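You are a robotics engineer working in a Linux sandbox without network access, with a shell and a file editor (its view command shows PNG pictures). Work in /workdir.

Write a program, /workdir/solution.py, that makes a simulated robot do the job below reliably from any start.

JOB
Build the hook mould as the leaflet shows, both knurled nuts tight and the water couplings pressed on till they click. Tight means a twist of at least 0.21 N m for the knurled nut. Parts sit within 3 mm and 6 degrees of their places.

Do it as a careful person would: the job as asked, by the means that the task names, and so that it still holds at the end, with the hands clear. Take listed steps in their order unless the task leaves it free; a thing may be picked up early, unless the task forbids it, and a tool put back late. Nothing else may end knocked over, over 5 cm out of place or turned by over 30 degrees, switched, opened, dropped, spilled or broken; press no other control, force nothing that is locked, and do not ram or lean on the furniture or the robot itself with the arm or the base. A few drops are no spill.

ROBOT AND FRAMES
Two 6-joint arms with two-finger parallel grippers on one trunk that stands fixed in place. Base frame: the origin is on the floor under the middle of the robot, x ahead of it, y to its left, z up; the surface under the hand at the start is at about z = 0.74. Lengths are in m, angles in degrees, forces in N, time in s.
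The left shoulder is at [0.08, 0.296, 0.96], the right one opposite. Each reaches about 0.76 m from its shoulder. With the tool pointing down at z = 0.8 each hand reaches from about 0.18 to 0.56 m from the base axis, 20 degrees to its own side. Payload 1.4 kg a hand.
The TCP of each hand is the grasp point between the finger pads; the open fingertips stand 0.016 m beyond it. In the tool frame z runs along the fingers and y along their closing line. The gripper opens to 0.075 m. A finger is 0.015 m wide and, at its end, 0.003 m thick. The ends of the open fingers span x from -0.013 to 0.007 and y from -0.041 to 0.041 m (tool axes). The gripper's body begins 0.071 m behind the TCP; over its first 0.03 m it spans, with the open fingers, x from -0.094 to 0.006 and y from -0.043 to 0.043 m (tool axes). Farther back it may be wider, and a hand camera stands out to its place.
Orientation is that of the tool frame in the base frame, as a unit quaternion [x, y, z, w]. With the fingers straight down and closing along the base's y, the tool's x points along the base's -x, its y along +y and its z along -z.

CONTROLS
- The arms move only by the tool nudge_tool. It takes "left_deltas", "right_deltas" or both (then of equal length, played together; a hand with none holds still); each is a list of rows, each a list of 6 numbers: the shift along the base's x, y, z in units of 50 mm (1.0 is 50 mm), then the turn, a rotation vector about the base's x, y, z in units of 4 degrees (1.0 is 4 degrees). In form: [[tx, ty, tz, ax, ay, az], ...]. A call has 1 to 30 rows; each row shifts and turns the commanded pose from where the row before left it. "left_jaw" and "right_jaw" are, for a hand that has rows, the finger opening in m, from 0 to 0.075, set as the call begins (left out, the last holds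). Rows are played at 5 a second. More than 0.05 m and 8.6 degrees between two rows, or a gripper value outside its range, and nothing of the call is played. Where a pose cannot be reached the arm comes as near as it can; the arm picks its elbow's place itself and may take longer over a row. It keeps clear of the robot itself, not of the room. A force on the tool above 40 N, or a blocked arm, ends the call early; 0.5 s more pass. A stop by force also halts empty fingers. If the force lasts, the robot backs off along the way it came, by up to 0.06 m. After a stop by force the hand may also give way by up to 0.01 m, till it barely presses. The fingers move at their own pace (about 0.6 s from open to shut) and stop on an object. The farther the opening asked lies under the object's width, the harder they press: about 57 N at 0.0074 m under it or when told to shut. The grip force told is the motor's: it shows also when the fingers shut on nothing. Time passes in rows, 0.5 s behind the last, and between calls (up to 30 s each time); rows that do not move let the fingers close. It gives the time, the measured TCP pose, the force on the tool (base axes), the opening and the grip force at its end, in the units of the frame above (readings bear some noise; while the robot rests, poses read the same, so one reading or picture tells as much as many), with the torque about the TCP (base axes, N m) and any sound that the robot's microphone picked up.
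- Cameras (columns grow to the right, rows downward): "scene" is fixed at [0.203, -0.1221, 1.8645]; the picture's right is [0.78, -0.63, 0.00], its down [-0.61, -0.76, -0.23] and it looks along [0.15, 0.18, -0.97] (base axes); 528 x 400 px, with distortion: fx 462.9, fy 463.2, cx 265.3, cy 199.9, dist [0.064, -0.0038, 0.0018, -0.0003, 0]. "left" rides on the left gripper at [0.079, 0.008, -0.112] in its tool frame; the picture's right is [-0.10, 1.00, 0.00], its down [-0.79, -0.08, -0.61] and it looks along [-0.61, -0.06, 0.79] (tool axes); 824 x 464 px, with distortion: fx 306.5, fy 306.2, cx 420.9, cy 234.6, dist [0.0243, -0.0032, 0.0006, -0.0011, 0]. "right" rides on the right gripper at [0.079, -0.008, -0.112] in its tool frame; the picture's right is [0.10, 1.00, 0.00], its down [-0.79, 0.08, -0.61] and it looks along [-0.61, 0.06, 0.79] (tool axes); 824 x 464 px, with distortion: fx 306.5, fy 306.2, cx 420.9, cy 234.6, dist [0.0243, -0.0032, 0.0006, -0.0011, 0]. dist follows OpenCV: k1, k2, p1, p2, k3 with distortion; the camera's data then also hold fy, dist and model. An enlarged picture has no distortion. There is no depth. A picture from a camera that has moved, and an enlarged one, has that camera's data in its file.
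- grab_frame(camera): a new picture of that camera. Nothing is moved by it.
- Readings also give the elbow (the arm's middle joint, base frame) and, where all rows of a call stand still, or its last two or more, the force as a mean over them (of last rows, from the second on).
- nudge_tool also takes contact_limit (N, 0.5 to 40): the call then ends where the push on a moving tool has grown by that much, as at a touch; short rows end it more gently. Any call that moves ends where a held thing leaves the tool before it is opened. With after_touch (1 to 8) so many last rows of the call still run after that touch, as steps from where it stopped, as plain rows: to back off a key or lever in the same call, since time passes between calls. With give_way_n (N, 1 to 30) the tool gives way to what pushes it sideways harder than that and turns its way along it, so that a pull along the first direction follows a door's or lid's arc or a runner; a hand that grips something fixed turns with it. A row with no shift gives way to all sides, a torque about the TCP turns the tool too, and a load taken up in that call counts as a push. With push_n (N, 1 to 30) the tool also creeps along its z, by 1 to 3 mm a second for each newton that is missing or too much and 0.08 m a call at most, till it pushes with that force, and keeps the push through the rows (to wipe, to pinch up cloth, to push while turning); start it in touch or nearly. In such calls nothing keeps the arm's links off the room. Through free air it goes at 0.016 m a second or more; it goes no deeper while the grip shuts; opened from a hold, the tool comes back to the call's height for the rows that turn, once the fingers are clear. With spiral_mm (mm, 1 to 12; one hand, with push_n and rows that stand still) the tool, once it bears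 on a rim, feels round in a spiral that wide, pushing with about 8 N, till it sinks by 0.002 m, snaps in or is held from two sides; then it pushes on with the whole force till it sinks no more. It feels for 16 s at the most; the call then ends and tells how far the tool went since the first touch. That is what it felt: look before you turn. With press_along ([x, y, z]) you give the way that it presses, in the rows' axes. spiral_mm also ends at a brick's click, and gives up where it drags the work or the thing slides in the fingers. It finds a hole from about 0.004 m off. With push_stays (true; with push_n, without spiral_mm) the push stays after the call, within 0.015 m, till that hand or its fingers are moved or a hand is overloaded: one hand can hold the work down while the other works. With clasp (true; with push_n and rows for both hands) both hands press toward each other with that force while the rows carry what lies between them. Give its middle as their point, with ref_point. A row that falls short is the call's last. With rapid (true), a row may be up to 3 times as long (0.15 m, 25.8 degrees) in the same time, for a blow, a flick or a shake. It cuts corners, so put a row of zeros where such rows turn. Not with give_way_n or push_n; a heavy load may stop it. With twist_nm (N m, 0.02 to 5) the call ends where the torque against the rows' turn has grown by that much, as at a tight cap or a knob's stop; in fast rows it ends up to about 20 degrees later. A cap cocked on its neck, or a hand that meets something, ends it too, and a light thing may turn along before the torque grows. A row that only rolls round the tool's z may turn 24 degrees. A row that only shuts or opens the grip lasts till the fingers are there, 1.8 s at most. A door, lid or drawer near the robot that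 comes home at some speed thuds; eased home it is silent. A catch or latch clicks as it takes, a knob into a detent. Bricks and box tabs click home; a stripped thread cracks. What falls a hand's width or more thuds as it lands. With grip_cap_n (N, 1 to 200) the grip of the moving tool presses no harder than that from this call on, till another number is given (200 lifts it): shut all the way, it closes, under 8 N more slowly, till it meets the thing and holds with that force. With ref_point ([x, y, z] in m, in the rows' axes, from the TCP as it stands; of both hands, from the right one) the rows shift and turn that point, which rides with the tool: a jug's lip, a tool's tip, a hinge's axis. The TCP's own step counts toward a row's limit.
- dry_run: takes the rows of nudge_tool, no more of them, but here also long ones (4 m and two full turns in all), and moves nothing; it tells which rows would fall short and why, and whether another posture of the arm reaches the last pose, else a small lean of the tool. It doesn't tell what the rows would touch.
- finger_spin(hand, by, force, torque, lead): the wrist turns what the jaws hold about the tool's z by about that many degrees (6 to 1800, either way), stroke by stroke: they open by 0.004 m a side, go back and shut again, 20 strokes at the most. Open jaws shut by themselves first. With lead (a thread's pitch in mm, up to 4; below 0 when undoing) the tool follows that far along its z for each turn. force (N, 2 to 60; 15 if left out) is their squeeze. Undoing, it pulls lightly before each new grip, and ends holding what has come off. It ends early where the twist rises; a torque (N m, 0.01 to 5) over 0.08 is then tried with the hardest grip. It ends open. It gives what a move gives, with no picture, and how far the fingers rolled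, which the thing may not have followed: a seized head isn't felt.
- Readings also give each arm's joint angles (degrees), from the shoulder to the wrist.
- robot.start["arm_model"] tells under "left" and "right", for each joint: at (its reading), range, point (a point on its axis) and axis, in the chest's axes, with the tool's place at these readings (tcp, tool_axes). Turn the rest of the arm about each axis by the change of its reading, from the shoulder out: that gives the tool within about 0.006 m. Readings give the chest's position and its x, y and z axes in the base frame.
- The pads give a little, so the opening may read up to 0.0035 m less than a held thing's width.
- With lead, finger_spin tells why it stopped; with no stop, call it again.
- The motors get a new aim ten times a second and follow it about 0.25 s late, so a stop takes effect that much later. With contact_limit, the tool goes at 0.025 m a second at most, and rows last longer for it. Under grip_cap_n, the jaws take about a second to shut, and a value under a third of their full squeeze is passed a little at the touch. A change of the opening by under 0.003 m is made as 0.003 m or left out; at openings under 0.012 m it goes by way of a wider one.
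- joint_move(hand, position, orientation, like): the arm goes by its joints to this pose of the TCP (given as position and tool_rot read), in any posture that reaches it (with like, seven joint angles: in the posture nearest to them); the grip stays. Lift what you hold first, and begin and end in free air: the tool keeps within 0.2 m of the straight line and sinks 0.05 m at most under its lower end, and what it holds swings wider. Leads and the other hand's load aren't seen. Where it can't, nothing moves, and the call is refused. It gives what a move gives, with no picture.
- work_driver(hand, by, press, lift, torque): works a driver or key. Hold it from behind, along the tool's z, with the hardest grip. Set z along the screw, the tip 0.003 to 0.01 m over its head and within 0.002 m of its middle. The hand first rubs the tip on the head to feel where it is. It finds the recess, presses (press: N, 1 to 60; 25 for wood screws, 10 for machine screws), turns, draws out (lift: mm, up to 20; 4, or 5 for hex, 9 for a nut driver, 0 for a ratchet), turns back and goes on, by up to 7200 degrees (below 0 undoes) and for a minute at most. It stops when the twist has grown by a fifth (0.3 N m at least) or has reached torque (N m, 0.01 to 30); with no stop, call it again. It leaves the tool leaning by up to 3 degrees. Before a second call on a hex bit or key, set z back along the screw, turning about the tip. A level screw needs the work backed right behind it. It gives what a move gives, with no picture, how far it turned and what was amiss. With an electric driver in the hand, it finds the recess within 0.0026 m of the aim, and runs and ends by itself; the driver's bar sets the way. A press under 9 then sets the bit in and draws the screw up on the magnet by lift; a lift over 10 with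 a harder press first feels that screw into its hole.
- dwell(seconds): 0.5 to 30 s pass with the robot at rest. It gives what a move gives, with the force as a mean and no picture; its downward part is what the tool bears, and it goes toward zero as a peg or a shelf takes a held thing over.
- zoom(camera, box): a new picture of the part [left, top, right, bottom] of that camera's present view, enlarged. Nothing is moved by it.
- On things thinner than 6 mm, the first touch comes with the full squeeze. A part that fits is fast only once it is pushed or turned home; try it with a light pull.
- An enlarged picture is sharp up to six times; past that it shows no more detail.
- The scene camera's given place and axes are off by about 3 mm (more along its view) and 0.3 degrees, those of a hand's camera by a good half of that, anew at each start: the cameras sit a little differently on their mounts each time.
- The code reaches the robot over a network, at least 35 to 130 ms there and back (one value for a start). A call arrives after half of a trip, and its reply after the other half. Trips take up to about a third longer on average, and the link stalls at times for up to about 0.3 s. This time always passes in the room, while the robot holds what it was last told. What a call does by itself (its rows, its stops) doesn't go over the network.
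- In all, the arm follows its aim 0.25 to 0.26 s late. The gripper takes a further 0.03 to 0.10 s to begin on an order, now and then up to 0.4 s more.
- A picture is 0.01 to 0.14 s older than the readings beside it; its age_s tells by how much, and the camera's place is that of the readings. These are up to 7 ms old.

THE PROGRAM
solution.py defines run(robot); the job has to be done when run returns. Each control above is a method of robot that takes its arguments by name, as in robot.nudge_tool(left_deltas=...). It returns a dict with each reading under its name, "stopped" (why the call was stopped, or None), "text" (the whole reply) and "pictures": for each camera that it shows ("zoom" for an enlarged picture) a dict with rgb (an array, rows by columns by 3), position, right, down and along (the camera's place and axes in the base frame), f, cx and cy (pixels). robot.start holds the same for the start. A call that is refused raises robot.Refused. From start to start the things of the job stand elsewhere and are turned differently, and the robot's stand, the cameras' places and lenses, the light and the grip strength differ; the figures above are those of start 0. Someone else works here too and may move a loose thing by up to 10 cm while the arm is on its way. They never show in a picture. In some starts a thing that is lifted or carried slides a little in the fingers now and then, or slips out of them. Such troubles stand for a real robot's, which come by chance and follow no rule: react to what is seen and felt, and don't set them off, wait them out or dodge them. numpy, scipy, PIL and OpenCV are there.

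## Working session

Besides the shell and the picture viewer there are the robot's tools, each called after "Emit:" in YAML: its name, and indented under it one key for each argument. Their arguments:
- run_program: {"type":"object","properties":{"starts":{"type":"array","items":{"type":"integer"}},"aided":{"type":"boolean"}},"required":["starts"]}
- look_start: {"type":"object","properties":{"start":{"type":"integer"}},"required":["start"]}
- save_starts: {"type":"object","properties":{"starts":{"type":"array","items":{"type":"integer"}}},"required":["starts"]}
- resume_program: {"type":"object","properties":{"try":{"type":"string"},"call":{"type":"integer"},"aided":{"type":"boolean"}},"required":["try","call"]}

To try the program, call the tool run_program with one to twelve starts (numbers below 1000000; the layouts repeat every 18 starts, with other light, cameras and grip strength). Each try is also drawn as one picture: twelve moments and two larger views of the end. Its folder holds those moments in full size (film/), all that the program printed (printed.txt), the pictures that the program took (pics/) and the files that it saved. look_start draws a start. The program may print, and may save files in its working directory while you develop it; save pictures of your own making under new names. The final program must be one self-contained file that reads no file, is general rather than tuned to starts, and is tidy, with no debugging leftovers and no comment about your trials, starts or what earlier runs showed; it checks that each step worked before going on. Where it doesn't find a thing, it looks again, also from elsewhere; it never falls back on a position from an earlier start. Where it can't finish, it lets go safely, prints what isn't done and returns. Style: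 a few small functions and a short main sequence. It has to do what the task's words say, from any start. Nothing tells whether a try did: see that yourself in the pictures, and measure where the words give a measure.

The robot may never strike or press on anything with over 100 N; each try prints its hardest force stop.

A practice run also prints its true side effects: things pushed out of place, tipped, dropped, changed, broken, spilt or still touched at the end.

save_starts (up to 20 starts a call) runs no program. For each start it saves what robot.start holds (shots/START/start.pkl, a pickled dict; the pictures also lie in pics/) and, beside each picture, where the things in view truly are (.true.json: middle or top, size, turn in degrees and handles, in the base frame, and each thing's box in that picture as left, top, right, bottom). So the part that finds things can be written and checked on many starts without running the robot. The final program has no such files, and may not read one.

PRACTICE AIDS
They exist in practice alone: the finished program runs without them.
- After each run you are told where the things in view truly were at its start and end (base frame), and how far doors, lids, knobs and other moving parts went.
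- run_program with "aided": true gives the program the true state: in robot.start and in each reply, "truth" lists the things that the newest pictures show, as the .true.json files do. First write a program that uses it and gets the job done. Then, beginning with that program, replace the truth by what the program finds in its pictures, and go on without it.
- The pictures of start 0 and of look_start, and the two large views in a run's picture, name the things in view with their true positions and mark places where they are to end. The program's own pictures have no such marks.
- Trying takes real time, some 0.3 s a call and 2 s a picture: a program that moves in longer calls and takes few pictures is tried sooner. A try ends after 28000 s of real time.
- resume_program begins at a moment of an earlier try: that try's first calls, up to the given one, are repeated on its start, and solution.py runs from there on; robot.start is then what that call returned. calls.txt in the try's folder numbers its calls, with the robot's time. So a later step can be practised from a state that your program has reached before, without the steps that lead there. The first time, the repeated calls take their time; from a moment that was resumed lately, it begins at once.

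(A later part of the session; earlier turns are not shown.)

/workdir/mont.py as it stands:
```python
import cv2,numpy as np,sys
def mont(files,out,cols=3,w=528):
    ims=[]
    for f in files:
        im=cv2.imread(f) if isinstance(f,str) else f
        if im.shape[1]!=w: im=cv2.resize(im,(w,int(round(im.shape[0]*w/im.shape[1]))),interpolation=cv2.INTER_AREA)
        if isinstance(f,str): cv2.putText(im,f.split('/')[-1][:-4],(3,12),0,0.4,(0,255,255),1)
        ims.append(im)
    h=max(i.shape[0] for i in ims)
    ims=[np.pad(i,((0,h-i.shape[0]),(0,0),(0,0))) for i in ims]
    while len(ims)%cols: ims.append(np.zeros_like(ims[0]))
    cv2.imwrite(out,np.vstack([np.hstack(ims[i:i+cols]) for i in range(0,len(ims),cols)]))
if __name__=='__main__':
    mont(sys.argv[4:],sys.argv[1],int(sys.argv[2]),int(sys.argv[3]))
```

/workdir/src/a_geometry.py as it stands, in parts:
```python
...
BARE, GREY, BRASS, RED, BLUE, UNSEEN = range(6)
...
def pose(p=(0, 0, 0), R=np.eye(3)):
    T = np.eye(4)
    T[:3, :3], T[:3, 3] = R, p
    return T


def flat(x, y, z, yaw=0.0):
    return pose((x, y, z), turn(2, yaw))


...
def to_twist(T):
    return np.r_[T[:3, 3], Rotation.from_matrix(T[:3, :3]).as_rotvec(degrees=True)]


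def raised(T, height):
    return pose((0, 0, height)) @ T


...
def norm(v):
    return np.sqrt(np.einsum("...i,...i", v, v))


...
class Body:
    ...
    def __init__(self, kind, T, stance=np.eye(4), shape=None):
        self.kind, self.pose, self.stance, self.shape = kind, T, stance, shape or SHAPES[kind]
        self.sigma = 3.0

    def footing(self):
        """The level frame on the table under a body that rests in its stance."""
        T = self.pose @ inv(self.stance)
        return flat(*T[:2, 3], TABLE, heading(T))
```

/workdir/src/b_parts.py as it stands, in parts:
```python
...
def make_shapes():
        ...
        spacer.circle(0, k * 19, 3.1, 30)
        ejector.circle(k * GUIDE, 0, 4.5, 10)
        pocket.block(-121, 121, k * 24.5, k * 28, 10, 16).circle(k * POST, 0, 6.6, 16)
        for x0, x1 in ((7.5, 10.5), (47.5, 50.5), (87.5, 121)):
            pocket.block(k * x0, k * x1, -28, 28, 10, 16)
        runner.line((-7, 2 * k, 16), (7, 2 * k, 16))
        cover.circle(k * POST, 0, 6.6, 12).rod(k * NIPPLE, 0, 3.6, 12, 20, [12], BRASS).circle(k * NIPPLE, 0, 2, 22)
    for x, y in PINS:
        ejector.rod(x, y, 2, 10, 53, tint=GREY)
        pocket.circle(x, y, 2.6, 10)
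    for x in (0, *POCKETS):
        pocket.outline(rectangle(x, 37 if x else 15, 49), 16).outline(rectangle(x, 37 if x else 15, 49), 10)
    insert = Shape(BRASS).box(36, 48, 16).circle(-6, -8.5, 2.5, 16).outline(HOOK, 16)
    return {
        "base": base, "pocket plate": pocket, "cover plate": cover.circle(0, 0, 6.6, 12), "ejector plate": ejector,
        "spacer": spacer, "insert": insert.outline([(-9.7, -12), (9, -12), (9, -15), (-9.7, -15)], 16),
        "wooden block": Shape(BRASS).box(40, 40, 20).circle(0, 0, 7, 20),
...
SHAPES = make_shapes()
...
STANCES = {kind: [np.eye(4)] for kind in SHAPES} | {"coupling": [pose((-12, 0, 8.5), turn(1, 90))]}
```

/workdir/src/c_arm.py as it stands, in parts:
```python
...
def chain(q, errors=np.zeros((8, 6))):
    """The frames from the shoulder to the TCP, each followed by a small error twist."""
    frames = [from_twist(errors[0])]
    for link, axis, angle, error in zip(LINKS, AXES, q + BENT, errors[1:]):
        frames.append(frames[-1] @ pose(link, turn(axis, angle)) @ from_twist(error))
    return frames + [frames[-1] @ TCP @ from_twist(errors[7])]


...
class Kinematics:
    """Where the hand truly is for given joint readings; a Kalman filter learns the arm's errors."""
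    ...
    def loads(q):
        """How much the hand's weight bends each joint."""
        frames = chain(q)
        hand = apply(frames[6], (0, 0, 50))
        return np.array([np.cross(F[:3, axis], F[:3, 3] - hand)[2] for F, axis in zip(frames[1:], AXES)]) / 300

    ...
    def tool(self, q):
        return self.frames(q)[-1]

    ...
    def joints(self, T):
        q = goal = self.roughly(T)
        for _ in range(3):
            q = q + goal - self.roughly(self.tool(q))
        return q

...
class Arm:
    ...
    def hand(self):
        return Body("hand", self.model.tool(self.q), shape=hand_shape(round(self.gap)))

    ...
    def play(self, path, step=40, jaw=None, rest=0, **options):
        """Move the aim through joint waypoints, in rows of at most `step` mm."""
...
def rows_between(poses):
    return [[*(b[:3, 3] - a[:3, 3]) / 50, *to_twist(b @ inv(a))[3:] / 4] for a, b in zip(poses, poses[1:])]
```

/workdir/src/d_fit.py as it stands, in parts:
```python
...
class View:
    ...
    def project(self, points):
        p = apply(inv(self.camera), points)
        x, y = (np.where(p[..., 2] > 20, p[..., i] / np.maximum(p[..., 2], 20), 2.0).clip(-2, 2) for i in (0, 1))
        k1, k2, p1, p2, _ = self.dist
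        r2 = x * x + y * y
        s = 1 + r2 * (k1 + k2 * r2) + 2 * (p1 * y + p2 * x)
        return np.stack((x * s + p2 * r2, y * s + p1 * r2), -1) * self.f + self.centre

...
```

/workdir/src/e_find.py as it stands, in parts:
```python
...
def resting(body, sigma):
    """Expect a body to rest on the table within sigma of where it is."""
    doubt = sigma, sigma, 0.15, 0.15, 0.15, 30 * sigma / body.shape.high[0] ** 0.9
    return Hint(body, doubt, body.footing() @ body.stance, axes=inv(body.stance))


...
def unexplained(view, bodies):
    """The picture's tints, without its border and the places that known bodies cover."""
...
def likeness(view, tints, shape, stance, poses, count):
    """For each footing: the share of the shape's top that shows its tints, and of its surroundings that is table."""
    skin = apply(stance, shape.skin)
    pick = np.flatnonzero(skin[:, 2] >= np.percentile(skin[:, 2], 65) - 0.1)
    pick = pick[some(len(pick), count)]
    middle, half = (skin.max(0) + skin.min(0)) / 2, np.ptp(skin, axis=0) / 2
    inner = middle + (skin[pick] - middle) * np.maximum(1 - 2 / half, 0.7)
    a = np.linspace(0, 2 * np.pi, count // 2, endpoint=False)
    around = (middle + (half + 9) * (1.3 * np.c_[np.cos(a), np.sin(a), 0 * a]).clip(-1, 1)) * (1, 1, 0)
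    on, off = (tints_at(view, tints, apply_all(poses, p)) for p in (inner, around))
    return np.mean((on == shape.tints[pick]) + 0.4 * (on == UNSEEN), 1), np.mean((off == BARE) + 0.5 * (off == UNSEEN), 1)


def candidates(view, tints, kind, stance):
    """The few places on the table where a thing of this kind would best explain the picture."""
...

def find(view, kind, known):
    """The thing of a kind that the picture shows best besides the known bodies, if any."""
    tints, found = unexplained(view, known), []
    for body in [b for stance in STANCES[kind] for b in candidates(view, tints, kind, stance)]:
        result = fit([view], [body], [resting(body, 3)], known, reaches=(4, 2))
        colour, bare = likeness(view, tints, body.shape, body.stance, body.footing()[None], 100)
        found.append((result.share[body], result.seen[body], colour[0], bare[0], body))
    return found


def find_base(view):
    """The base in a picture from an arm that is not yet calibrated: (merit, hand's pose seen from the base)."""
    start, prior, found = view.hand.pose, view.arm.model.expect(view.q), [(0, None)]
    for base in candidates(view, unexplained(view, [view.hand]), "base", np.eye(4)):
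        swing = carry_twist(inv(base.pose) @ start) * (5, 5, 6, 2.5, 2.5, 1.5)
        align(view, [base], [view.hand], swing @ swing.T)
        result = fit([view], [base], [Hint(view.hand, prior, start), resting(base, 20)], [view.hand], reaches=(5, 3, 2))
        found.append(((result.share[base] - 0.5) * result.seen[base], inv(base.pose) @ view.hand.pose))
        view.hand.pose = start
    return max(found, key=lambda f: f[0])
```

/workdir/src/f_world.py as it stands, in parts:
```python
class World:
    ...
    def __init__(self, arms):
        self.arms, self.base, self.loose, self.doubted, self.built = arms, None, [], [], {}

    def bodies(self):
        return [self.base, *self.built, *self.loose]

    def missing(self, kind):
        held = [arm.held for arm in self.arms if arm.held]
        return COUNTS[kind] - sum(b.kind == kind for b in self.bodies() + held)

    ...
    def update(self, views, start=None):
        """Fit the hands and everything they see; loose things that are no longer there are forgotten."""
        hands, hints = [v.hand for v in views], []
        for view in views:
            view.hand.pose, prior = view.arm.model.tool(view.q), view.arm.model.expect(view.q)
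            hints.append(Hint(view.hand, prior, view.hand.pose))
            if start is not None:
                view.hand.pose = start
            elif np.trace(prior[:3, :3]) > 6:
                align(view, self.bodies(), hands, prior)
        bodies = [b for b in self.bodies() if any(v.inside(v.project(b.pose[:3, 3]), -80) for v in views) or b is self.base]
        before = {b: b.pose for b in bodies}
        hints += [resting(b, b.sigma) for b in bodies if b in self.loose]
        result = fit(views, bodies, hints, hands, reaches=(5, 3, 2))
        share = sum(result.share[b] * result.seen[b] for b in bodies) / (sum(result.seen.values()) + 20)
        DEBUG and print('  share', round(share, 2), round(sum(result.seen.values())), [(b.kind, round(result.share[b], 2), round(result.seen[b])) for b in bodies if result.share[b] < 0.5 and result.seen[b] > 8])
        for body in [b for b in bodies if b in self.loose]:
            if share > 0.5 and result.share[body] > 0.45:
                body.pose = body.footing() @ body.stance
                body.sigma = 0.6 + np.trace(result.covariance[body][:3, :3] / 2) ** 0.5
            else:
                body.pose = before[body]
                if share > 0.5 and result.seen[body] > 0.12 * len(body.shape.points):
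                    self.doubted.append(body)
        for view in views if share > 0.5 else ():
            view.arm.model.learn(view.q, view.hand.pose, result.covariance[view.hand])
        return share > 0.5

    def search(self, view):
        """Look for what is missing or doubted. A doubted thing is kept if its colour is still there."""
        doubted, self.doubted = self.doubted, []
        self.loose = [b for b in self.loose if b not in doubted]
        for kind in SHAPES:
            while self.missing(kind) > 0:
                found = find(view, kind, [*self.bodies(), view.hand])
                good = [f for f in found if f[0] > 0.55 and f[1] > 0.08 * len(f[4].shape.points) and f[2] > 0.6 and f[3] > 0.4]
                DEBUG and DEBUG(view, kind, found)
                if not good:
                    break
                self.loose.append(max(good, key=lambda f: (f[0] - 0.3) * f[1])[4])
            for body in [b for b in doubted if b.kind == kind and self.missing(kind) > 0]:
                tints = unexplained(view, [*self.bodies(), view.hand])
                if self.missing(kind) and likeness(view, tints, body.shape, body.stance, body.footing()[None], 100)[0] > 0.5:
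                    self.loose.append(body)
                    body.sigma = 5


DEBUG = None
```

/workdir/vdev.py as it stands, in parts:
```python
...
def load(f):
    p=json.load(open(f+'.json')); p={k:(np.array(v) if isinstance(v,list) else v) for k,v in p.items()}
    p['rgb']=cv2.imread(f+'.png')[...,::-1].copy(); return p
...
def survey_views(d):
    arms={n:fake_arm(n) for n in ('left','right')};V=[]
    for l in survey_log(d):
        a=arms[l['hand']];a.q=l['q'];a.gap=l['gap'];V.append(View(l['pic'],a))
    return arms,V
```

```bash
cd /workdir && python3 - <<'E'
s=open('src/b_parts.py').read()
s=s.replace('tint=GREY)','tint=UNSEEN)')
open('src/b_parts.py','w').write(s)
s=open('src/e_find.py').read()
s=s.replace('''    pick = np.flatnonzero(skin[:, 2] >= np.percentile(skin[:, 2], 65) - 0.1)
''','''    mirrors = (shape.tints == GREY) & (skin[:, 2] < np.percentile(skin[:, 2], 65) - 0.1)
    pick = np.flatnonzero((shape.tints != UNSEEN) & ~mirrors)
''')
s=s.replace("the share of the shape's top that shows its tints","the share of the shape that shows its tints")
a=s.index('def find(');b=s.index('def find_base')
s=s[:a]+'''def find(view, kind, known):
    """The thing of a kind that the picture shows best besides the known bodies, if any."""
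    tints, best = unexplained(view, known), (0, None)
    for body in [b for stance in STANCES[kind] for b in candidates(view, tints, kind, stance)]:
        result = fit([view], [body], [resting(body, 3)], known, reaches=(4, 2))
        body.share, seen = result.share[body], result.seen[body]
        colour, bare = likeness(view, tints, body.shape, body.stance, body.footing()[None], 100)
        need = 0.42 if body.shape.tint == BLUE else 0.55 + 0.5 * max(0.7 - bare[0], 0)
        DEBUG and DEBUG(view, kind, [(body.share, seen, colour[0], bare[0], body)])
        if body.share > need and seen > 0.08 * len(body.shape.points) and colour > 0.6:
            best = max(best, ((body.share + colour[0] - 0.9) * seen ** 0.5, body), key=lambda b: b[0])
    return best[1]


'''+s[b:]
open('src/e_find.py','w').write(s)
s=open('src/f_world.py').read()
a=s.index('        for body in [b for b in bodies if b in self.loose]');b=s.index('        for view in views if share')
s=s[:a]+'''        for body in [b for b in bodies if b in self.loose]:
            if share > 0.5 and result.share[body] > 0.45:
                body.pose = body.footing() @ body.stance
                body.sigma = 0.6 + np.trace(result.covariance[body][:3, :3] / 2) ** 0.5
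            else:
                body.pose = before[body]
            body.share = result.share[body] if share > 0.5 and result.seen[body] > 0.12 * len(body.shape.points) else None
'''+s[b:]
a=s.index('    def search(');b=s.index('DEBUG = None')
s=s[:a]+'''    def search(self, view):
        """Look again for the things that fit badly, forget those that are gone, and look for the missing."""
        for body in [b for b in self.loose if b.share is not None and b.share < 0.6]:
            self.loose.remove(body)
            known = [*self.bodies(), view.hand]
            colour, _ = likeness(view, unexplained(view, known), body.shape, body.stance, body.footing()[None], 100)
            if colour > 0.45:
                better = find(view, body.kind, known)
                near = better and norm(better.pose[:3, 3] - body.pose[:3, 3]) < 60
                self.loose.append(better if better and better.share > body.share + (0.03 if near else 0.25) else body)
        for kind in SHAPES:
            while self.missing(kind) > 0 and (body := find(view, kind, [*self.bodies(), view.hand])):
                self.loose.append(body)
        for body in self.loose:
            body.share = None


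'''+s[b:]
s=s.replace("self.arms, self.base, self.loose, self.doubted, self.built = arms, None, [], [], {}","self.arms, self.base, self.loose, self.built = arms, None, [], {}")
open('src/f_world.py','w').write(s)
s=open('src/a_geometry.py').read()
s=s.replace("self.sigma = 3.0","self.sigma, self.share = 3.0, None")
open('src/a_geometry.py','w').write(s)
E
(python3 t_world.py `seq 36 44` & python3 t_world.py `seq 45 53`; wait)
```

```text
45 16 {'bush': 1} MISS bush[228. 133.]
46 18 {} pocket plate 5.0 -0
47 10 {}
48 8 {}
49 8 {} spring 6.5 0 cover plate 5.6 -1 ring 5.3 0
50 10 {'coupling': 1}
51 10 {}
52 12 {}
53 9 {}
36 8 {}
37 8 {}
38 12 {}
39 9 {}
40 18 {}
41 8 {}
42 11 {}
43 10 {'coupling': 1} MISS spring[ 337. -296.] [spring [445. 190.]]
44 15 {}
```

```bash
cd /workdir && cat > t_leaf.py <<'E'
from vdev import *
arms,V=survey_views('runs/012_start37');W=pickle.load(open('tmp/world1.pkl','rb'))
for v,T in zip(V,W['hands']): v.hand.pose=W['G']@T
def tri(obs,z=None):
    f=lambda p:np.concatenate([V[i].project(p)-np.array(u)*1.03 for i,u in obs]+([[(p[2]-z)*10]] if z else []))
    s=least_squares(f,[700,0,800.]);return s.x,s.fun
print(tri([(4,(636,76)),(10,(259,308))]))
print(tri([(4,(548,303)),(10,(162,68))]))
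print(tri([(4,(793,61))],740))
# top corners: same y as the bottom corner
for i,u,y in((4,(745,443),-190),(10,(55,445),200)):
    for y in (y-15,y,y+15): print(least_squares(lambda p:V[i].project(np.array([p[0],y,p[1]]))-np.array(u)*1.03,[750,950.]).x,y)
ims=[]
for st in (36,39,41,46,48,53):
    ims.append(cv2.imread(sorted(glob.glob(f'runs/01[23]_start{st}/pics/*right.png'))[5]))
mont(ims,'tmp/z.png',3,620)
E
python3 t_leaf.py
```

```text
(array([713.22, 208.78, 749.95]), array([ 1.08,  0.44,  1.84, -0.73]))
(array([ 720.54, -214.5 ,  746.94]), array([-0.82, -0.32, -0.43,  0.18]))
(array([910.28, 209.48, 740.  ]), array([0., 0., 0.]))
[ 868.89 1003.66] -205
[ 855.51 1006.51] -190
[ 842.13 1009.35] -175
[851.02 994.37] 185
[864.24 991.13] 200
[877.45 987.89] 215
```

View /workdir/tmp/z.png

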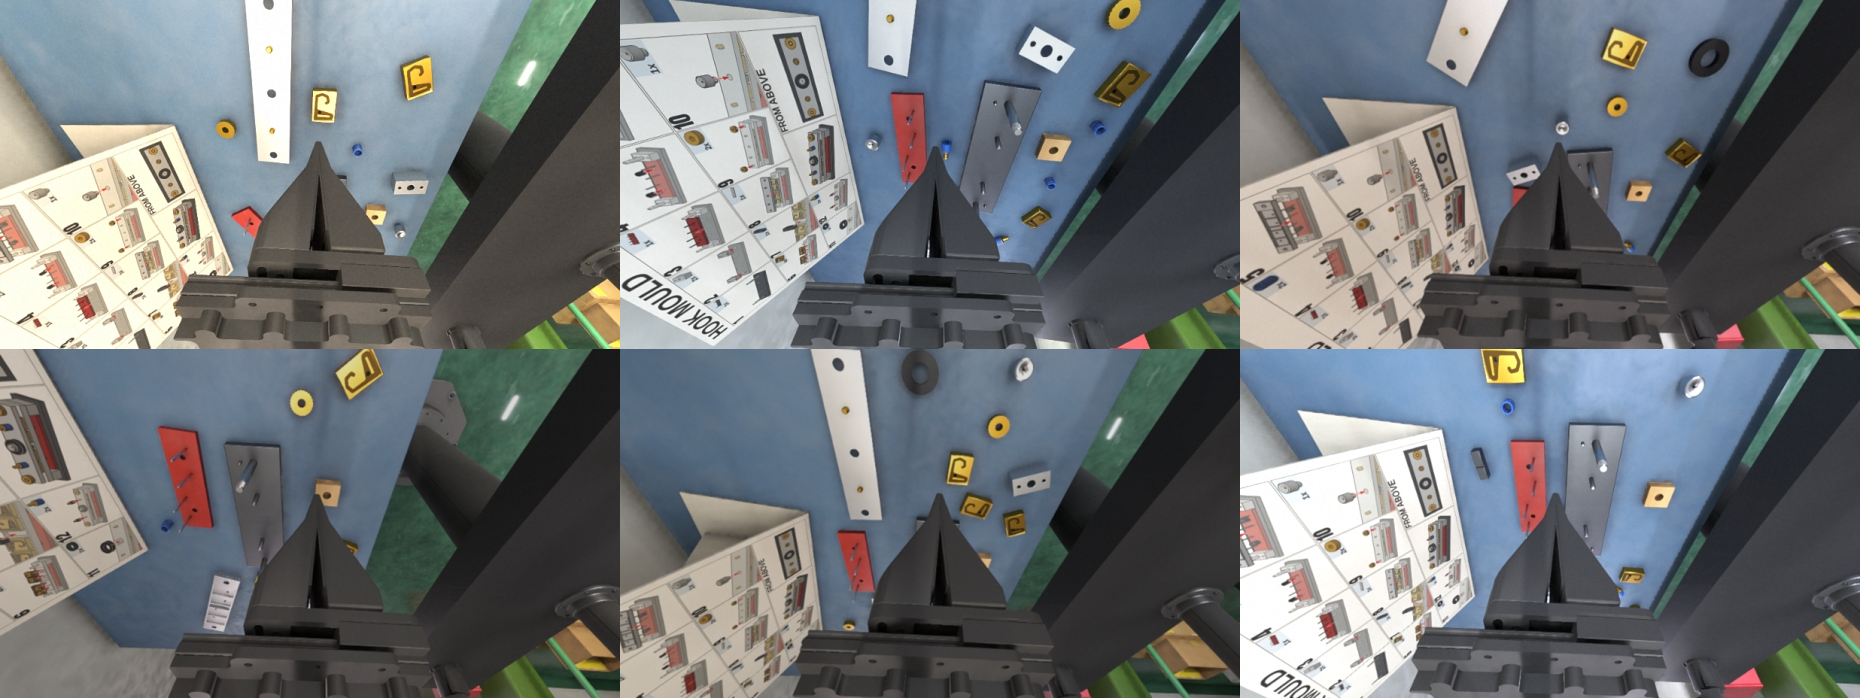

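```bash
cd /workdir
cat > t_lag.py <<'E'
from vdev import *
R=[]
for d in sorted(glob.glob('runs/01[23]_start*')):
    L=pickle.load(open(d+'/log.pkl','rb'))
    for k in (0,6):
        A=[(l['aim']-l['q'],np.sign(l['aim']-p['aim']),Kinematics.loads(l['q']),np.abs(l['aim']-p['aim'])) for p,l in zip(L[k:k+5],L[k+1:k+6])]
        R.append(np.array(A))
R=np.array(R)
for j in range(6):
    y=R[:,:,0,j];ok=R[:,:,3,j]>3
    if ok.sum()<5: print(j,y.std());continue
    X=np.stack([R[:,:,1,j],R[:,:,2,j],1+0*y],-1);c=np.linalg.lstsq(X[ok],y[ok],rcond=None)[0];r=np.where(ok,y-X@c,np.nan)
    print(j,c,'resid',np.nanstd(r),'per-arm mean sd',np.nanstd(np.nanmean(r,1)),'within',np.nanmean(np.nanstd(r,1)),'load',R[:,:,2,j].mean())
print(R[0,:,0],R[0,:,1],R[5,:,0])
E
python3 t_lag.py
```

```text
0 [ 0.16  0.   -0.02] resid 0.18568610889064102 per-arm mean sd 0.10697267393362563 within 0.1343627889734426 load 0.0
1 [ 0.97 -3.3   3.25] resid 0.21686031280871274 per-arm mean sd 0.13561395868693393 within 0.15074255442091922 load 1.1185789357766491
2 [  0.23 -97.33  81.72] resid 0.3134248334730066 per-arm mean sd 0.1820413959049557 within 0.22986883670729893 load 0.8387581950149048
3 [ -0. 138.  -0.] resid 0.17077758682472174 per-arm mean sd 0.17077758682472177 within 0.0 load 0.0007337767482461766
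4 0.3992017786969198
5 [ 0.23 -0.   -0.02] resid 0.2012232205662801 per-arm mean sd 0.11402879551471776 within 0.15386385635255032 load 2.5213334036470475e-20
[[ 0.27 -0.19  0.21 -0.09  0.61  0.38]
 [-0.2   0.25 -0.29  0.4   0.5  -0.09]
 [-0.22 -0.07  0.17 -0.05  0.16 -0.03]
 [-0.09  0.25 -0.21  0.16  0.15  0.23]
 [-0.47 -0.07  0.24 -0.16 -0.26 -0.24]] [[ 1. -1.  1. -1.  1.  1.]
 [-1.  1. -1.  1. -1. -1.]
 [-1. -1.  1. -1. -1. -1.]
 [-1.  1. -1.  1.  1.  1.]
 [-1.  1. -1.  1. -1. -1.]] [[-0.36 -0.04 -0.   -0.13 -0.65 -0.59]
 [ 0.19  0.14 -0.18  0.18 -0.56  0.08]
 [ 0.2  -0.13 -0.09 -0.08  0.16  0.34]
 [ 0.15  0.3  -0.48  0.39  0.1   0.07]
 [ 0.25  0.15 -0.57  0.18  0.26  0.6 ]]
```

```bash
cd /workdir && cat > solution.py <<'E'
import sys
sys.path.insert(0,'/workdir')
from vdev import *
def park(a): return np.array([30*a.side,-20,75,85,0,0.])
def run(robot):
    arms=[Arm(robot,n) for n in ('left','right')]
    arms[1].play([park(arms[1])],jaw=0);a=arms[0];m=a.model
    st=int(os.getcwd().split('start')[-1]);rng=np.random.default_rng(st)
    if st==54:
        for yaw in (0,90):
          for y in (0,150,300,480):
            out=[]
            for z in (755,790,830,880,960):
                a.play([m.joints(flat(330,y,960,yaw)@DOWN)]) if z==755 else 0
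                P=[chain(a.aim)[-1]]+[inv(m.shoulder)@flat(x,y,z,yaw)@DOWN for x in np.arange(330,90,-10)]
                r=robot.dry_run(left_deltas=rows_between(P));out.append(r['text'][:230] if (yaw,y,z)==(0,0,755) else '')
                out.append(str(r.get('left hand would fall short'))[:40])
            print(yaw,y,out)
        return
    W=np.array([.5,.5,.5,.5,.5,.5])
    res={k:[] for k in 'ABCD'}
    for n in range(8):
        T0=flat(rng.uniform(350,500),rng.uniform(0,150),885,rng.uniform(-70,20))@DOWN
        for k in res:
            T=pose(rng.uniform(-8,8,3))@T0;qd=m.joints(T);up=m.joints(raised(T,25))-qd
            a.play([qd+up+rng.uniform(-2,2,6)]);a.play([qd],step=10);E=[]
            for it in range(6):
                e=qd-a.q;E.append(to_twist(inv(T)@m.tool(a.q)))
                if k=='A': a.play([a.aim+0.8*e])
                if k=='B': g=a.aim+e*(1 if it else 0);o=up*0.4+np.array([.8,0,0,0,1,1]);o[1:4]=np.sign(o[1:4])*np.maximum(abs(o[1:4]),1.2);a.play([g+o,g+o,g+o*.5,g+o*.2,g],step=20)
                if k=='C': g=a.aim+e*(0.8 if it else 0);o=np.array([.5,1,-.8,.9,.9,.8]);a.play([g+o*s for s in (1.2,1.2,-1,-1,.8,.8,-.6,-.6,.45,.45,-.3,-.3,.15,0)],step=45)
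                if k=='D':
                    lag=a.aim-a.q;f=np.array([.15,.3,.28,.25,.35,.22]);go=np.abs(e)>0.04
                    a.play([np.where(go,np.where(lag*np.sign(e)<f,qd+f*np.sign(e),a.aim+e),a.aim)])
            res[k].append(E)
    pickle.dump(res,open('res.pkl','wb'))
    for k,E in res.items():
        E=np.array(E);print(k,'lateral',np.median(norm(E[...,:2]),0),'max',norm(E[...,:2]).max(0),'z',np.abs(E[...,2]).mean(0),'rot',norm(E[...,3:]).mean(0))
E
```

```text
(no output)
```

Emit:
run_program:
  starts: [54,55,56]

```text
start 54: the program ran to its end; ended at 32 s after 49 calls; force stops 0; side effects: none; picture: runs/014_start54/film.png
truly, at the start (base frame, m): mould base middle [0.41, 0.09, 0.789], turned -90.0 degrees; spacer block middle [0.553, 0.272, 0.755], turned -82.0 degrees; return spring middle [0.323, 0.286, 0.75], turned 169.0 degrees; spacer block middle [0.257, -0.043, 0.755], turned -83.0 degrees; return spring middle [0.36, -0.1, 0.75], turned 154.0 degrees; ejector plate middle [0.536, 0.145, 0.767], turned 124.0 degrees; pocket plate middle [0.561, 0.487, 0.748], turned 45.0 degrees; cavity insert middle [0.254, 0.304, 0.748], turned 38.0 degrees; cavity insert middle [0.38, 0.305, 0.748], turned 118.0 degrees; cavity insert middle [0.423, -0.173, 0.748], turned -179.0 degrees; cavity insert middle [0.296, -0.221, 0.748], turned -155.0 degrees; runner bar middle [0.299, 0.178, 0.748], turned 143.0 degrees; cover plate middle [0.502, -0.186, 0.751], turned -91.0 degrees; sprue bush middle [0.239, 0.085, 0.755], turned 87.0 degrees; locating ring middle [0.375, -0.343, 0.745], turned -124.0 degrees; knurled nut middle [0.347, 0.475, 0.747], turned -21.0 degrees
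truly, at the end (base frame, m): mould base middle [0.41, 0.09, 0.789], turned -90.0 degrees; spacer block middle [0.553, 0.272, 0.755], turned -82.0 degrees; return spring middle [0.323, 0.286, 0.75], turned 169.0 degrees; spacer block middle [0.257, -0.043, 0.755], turned -83.0 degrees; return spring middle [0.36, -0.1, 0.75], turned 154.0 degrees; ejector plate middle [0.536, 0.145, 0.767], turned 124.0 degrees; pocket plate middle [0.561, 0.487, 0.748], turned 45.0 degrees; cavity insert middle [0.254, 0.304, 0.748], turned 38.0 degrees; cavity insert middle [0.38, 0.305, 0.748], turned 118.0 degrees; cavity insert middle [0.423, -0.173, 0.748], turned -179.0 degrees; cavity insert middle [0.296, -0.221, 0.748], turned -155.0 degrees; runner bar middle [0.299, 0.178, 0.748], turned 143.0 degrees; cover plate middle [0.502, -0.186, 0.751], turned -91.0 degrees; sprue bush middle [0.239, 0.085, 0.755], turned 87.0 degrees; locating ring middle [0.375, -0.343, 0.745], turned -124.0 degrees; knurled nut middle [0.347, 0.475, 0.747], turned -21.0 degrees
0 0 ["left hand would fall short: row 18, 19, 20, 21, 22, 23, 24 (row 18: the arm would meet the robot's body; short by 0.011 m and 0.0 degrees; no clear posture reaches the last pose from here)", 'row 18, 19, 20, 21, 22, 23, 24 (row 18: ', '', 'row 18, 19, 20, 21, 22, 23, 24 (row 18: ', '', 'row 18, 19, 20, 21, 22, 23, 24 (row 18: ', '', 'None', '', 'None']
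0 150 ['', 'row 18, 19, 20, 21, 22, 23, 24 (row 18: ', '', 'row 18, 19, 20, 21, 22, 23, 24 (row 18: ', '', 'row 18, 19, 20, 21, 22, 23, 24 (row 18: ', '', 'None', '', 'None']
0 300 ['', 'row 14, 15, 16, 17, 18, 19, 20, 21, 22, ', '', 'row 14, 15, 16, 17, 18, 19, 20, 21, 22, ', '', 'row 12, 13, 14, 15, 16, 17, 18, 19, 20, ', '', 'row 13, 14, 15, 16, 17, 18, 19, 20, 21, ', '', 'row 20, 21, 22, 23, 24 (row 20: the arm ']
0 480 ['', 'row 18, 19, 20, 21, 22, 23, 24 (row 18: ', '', 'row 18, 19, 20, 21, 22, 23, 24 (row 18: ', '', 'row 18, 19, 20, 21, 22, 23, 24 (row 18: ', '', 'None', '', 'None']
90 0 ['', 'row 3, 4, 5, 6, 7, 8, 9, 10, 11, 12, 13,', '', 'row 3, 4, 5, 6, 7, 8, 9, 10, 11, 12, 13,', '', 'row 3, 4, 5, 6, 7, 8, 9, 10, 11, 12, 13,', '', 'row 3, 4, 5, 6, 7, 8, 9, 10, 11, 12, 13,', '', 'row 3, 5, 7, 9, 11, 13, 15, 16, 17, 18, ']
90 150 ['', 'row 14, 15, 16, 17, 18, 19, 20, 21, 22, ', '', 'row 14, 15, 16, 17, 18, 19, 20, 21, 22, ', '', 'row 15, 16, 17, 18, 19, 20, 21, 22, 23, ', '', 'row 20, 21, 22, 23, 24 (row 20: the arm ', '', 'row 22, 23, 24 (row 22: joint 6 at its e']
90 300 ['', 'row 14, 15, 16, 17, 18, 19, 20, 21, 22, ', '', 'row 14, 15, 16, 17, 18, 19, 20, 21, 22, ', '', 'row 15, 16, 17, 18, 19, 20, 21, 22, 23, ', '', 'row 19, 20, 21, 22, 23, 24 (row 19: the ', '', 'row 21, 22, 23, 24 (row 21: the arm woul']
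90 480 ['', 'None', '', 'None', '', 'None', '', 'None', '', 'None']

start 55: the program ran to its end; ended at 507 s after 270 calls; force stops 0; side effects: none; picture: runs/014_start55/film.png
truly, at the start (base frame, m): mould base middle [0.439, -0.015, 0.789], turned -95.0 degrees; spacer block middle [0.401, 0.449, 0.755], turned -134.0 degrees; return spring middle [0.412, 0.286, 0.75], turned -44.0 degrees; spacer block middle [0.439, -0.194, 0.755], turned 106.0 degrees; return spring middle [0.677, -0.195, 0.75], turned 56.0 degrees; ejector plate middle [0.55, 0.011, 0.767], turned 92.0 degrees; pocket plate middle [0.633, 0.108, 0.748], turned 92.0 degrees; cavity insert middle [0.72, 0.298, 0.748], turned 53.0 degrees; cavity insert middle [0.547, 0.162, 0.748], turned 167.0 degrees; cavity insert middle [0.325, 0.07, 0.748], turned -134.0 degrees; cavity insert middle [0.403, -0.33, 0.748], turned -70.0 degrees; runner bar middle [0.662, -0.092, 0.748], turned -29.0 degrees; cover plate middle [0.569, -0.217, 0.751], turned -88.0 degrees; sprue bush middle [0.287, -0.17, 0.755], turned 112.0 degrees; locating ring middle [0.322, -0.352, 0.745], turned 91.0 degrees; knurled nut middle [0.655, 0.338, 0.747], turned -168.0 degrees
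truly, at the end (base frame, m): mould base middle [0.439, -0.015, 0.789], turned -95.0 degrees; spacer block middle [0.401, 0.449, 0.755], turned -134.0 degrees; return spring middle [0.412, 0.286, 0.75], turned -44.0 degrees; spacer block middle [0.439, -0.194, 0.755], turned 106.0 degrees; return spring middle [0.677, -0.195, 0.75], turned 56.0 degrees; ejector plate middle [0.55, 0.011, 0.767], turned 92.0 degrees; pocket plate middle [0.633, 0.108, 0.748], turned 92.0 degrees; cavity insert middle [0.72, 0.298, 0.748], turned 53.0 degrees; cavity insert middle [0.547, 0.162, 0.748], turned 167.0 degrees; cavity insert middle [0.325, 0.07, 0.748], turned -134.0 degrees; cavity insert middle [0.403, -0.33, 0.748], turned -70.0 degrees; runner bar middle [0.662, -0.092, 0.748], turned -29.0 degrees; cover plate middle [0.569, -0.217, 0.751], turned -88.0 degrees; sprue bush middle [0.287, -0.17, 0.755], turned 112.0 degrees; locating ring middle [0.322, -0.352, 0.745], turned 91.0 degrees; knurled nut middle [0.655, 0.338, 0.747], turned -168.0 degrees
A lateral [39.01 10.79  2.11  0.91  0.86  0.89] max [ 41.76  45.12  52.7   90.63 208.32 306.56] z [ 3.57  3.81  2.89  3.89  9.24 13.67] rot [12.5   2.85  0.65  0.34  0.27  0.31]
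B lateral [38.33 39.07  1.67  0.55  0.64  0.75] max [ 42.46  41.6   40.97  70.72 166.13 305.24] z [ 2.56  3.59  2.32  3.62  6.85 12.6 ] rot [11.72 11.78  0.62  0.36  0.26  0.37]
C lateral [28.86 31.45  8.52  2.24  0.62  0.64] max [ 41.41  40.45  32.87  42.22  61.26 122.98] z [5.5  5.52 2.91 3.02 3.28 5.78] rot [11.94 11.84  2.52  0.59  0.3   0.28]
D lateral [35.85  1.58  5.67  9.79 14.67 10.45] max [ 41.64  31.9   59.98 109.88 276.38 302.97] z [ 8.01  2.35  5.81  7.5  14.52 15.83] rot [11.83  1.01  6.6   4.48  3.51  6.93]

start 56: the program ran to its end; ended at 613 s after 284 calls; force stops 0; side effects: none; picture: runs/014_start56/film.png
truly, at the start (base frame, m): mould base middle [0.494, -0.086, 0.789], turned -92.0 degrees; spacer block middle [0.441, 0.172, 0.755], turned 136.0 degrees; return spring middle [0.38, 0.16, 0.75], turned 101.0 degrees; spacer block middle [0.481, -0.283, 0.755], turned -169.0 degrees; return spring middle [0.268, -0.12, 0.75], turned 162.0 degrees; ejector plate middle [0.611, -0.041, 0.767], turned -70.0 degrees; pocket plate middle [0.544, 0.192, 0.748], turned -94.0 degrees; cavity insert middle [0.35, 0.215, 0.748], turned 140.0 degrees; cavity insert middle [0.393, 0.023, 0.748], turned 107.0 degrees; cavity insert middle [0.393, -0.387, 0.748], turned -82.0 degrees; cavity insert middle [0.321, -0.387, 0.748], turned 15.0 degrees; runner bar middle [0.413, -0.294, 0.748], turned 110.0 degrees; cover plate middle [0.611, -0.373, 0.751], turned 177.0 degrees; sprue bush middle [0.323, 0.135, 0.755], turned -86.0 degrees; locating ring middle [0.605, -0.482, 0.745], turned -89.0 degrees; knurled nut middle [0.6, 0.385, 0.747], turned 159.0 degrees
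truly, at the end (base frame, m): mould base middle [0.494, -0.086, 0.789], turned -92.0 degrees; spacer block middle [0.441, 0.172, 0.755], turned 136.0 degrees; return spring middle [0.38, 0.16, 0.75], turned 101.0 degrees; ejector plate middle [0.611, -0.041, 0.767], turned -70.0 degrees; pocket plate middle [0.544, 0.192, 0.748], turned -94.0 degrees; cavity insert middle [0.35, 0.215, 0.748], turned 140.0 degrees; cavity insert middle [0.393, 0.023, 0.748], turned 107.0 degrees; cavity insert middle [0.393, -0.387, 0.748], turned -82.0 degrees; cavity insert middle [0.321, -0.387, 0.748], turned 15.0 degrees; cover plate middle [0.611, -0.373, 0.751], turned 177.0 degrees; sprue bush middle [0.323, 0.135, 0.755], turned -86.0 degrees; locating ring middle [0.605, -0.482, 0.745], turned -89.0 degrees; knurled nut middle [0.6, 0.385, 0.747], turned 159.0 degrees; water coupling middle [0.521, 0.419, 0.749], turned -92.0 degrees; knurled nut middle [0.497, -0.502, 0.747], turned 65.0 degrees; water coupling middle [0.67, 0.262, 0.749], turned 145.0 degrees
A lateral [29.37  8.37  4.12  1.71  1.11  0.88] max [143.05 100.26 211.2  360.24 360.43 356.79] z [44.94  8.18  9.02 14.02 17.03 21.26] rot [24.29  5.04  1.34  0.41  0.35  0.25]
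B lateral [29.61 29.32  6.31  1.92  1.7   1.4 ] max [146.52 146.67  65.1  100.3  273.7  296.85] z [44.13 43.5   6.41  5.49 14.97 19.9 ] rot [20.95 21.07  0.9   0.25  0.38  0.34]
C lateral [28.2  28.06  5.76  2.62  1.78  1.14] max [ 49.11  47.11  36.97  67.43 167.43 333.93] z [40.65 40.45  3.97  4.19  7.15 12.68] rot [20.23 20.39  4.13  0.93  0.4   0.36]
D lateral [28.41  6.13 19.29 26.69 16.04 18.82] max [ 42.87  28.71  34.91  69.12 205.85 314.46] z [43.23  8.04 16.59  7.51 24.77 36.67] rot [20.35  0.88  9.64 11.08 10.98  2.42]
```

```bash
cd /workdir; ls; wc -l src/*.py
```

```text
__pycache__
dev.py
kin.py
kin0.py
meas.py
mont.py
pics
reach.py
runs
shapes_dev.py
shots
solution.py
src
start0
t_cal.py
t_cal2.py
t_cal3.py
t_dims.py
t_find.py
t_fr.py
t_lag.py
t_leaf.py
t_mount.py
t_mount2.py
t_world.py
t_zoom.py
tmp
vdev.py
  172 src/a_geometry.py
   62 src/b_parts.py
  141 src/c_arm.py
  208 src/d_fit.py
  131 src/e_find.py
   83 src/f_world.py
  797 total
```

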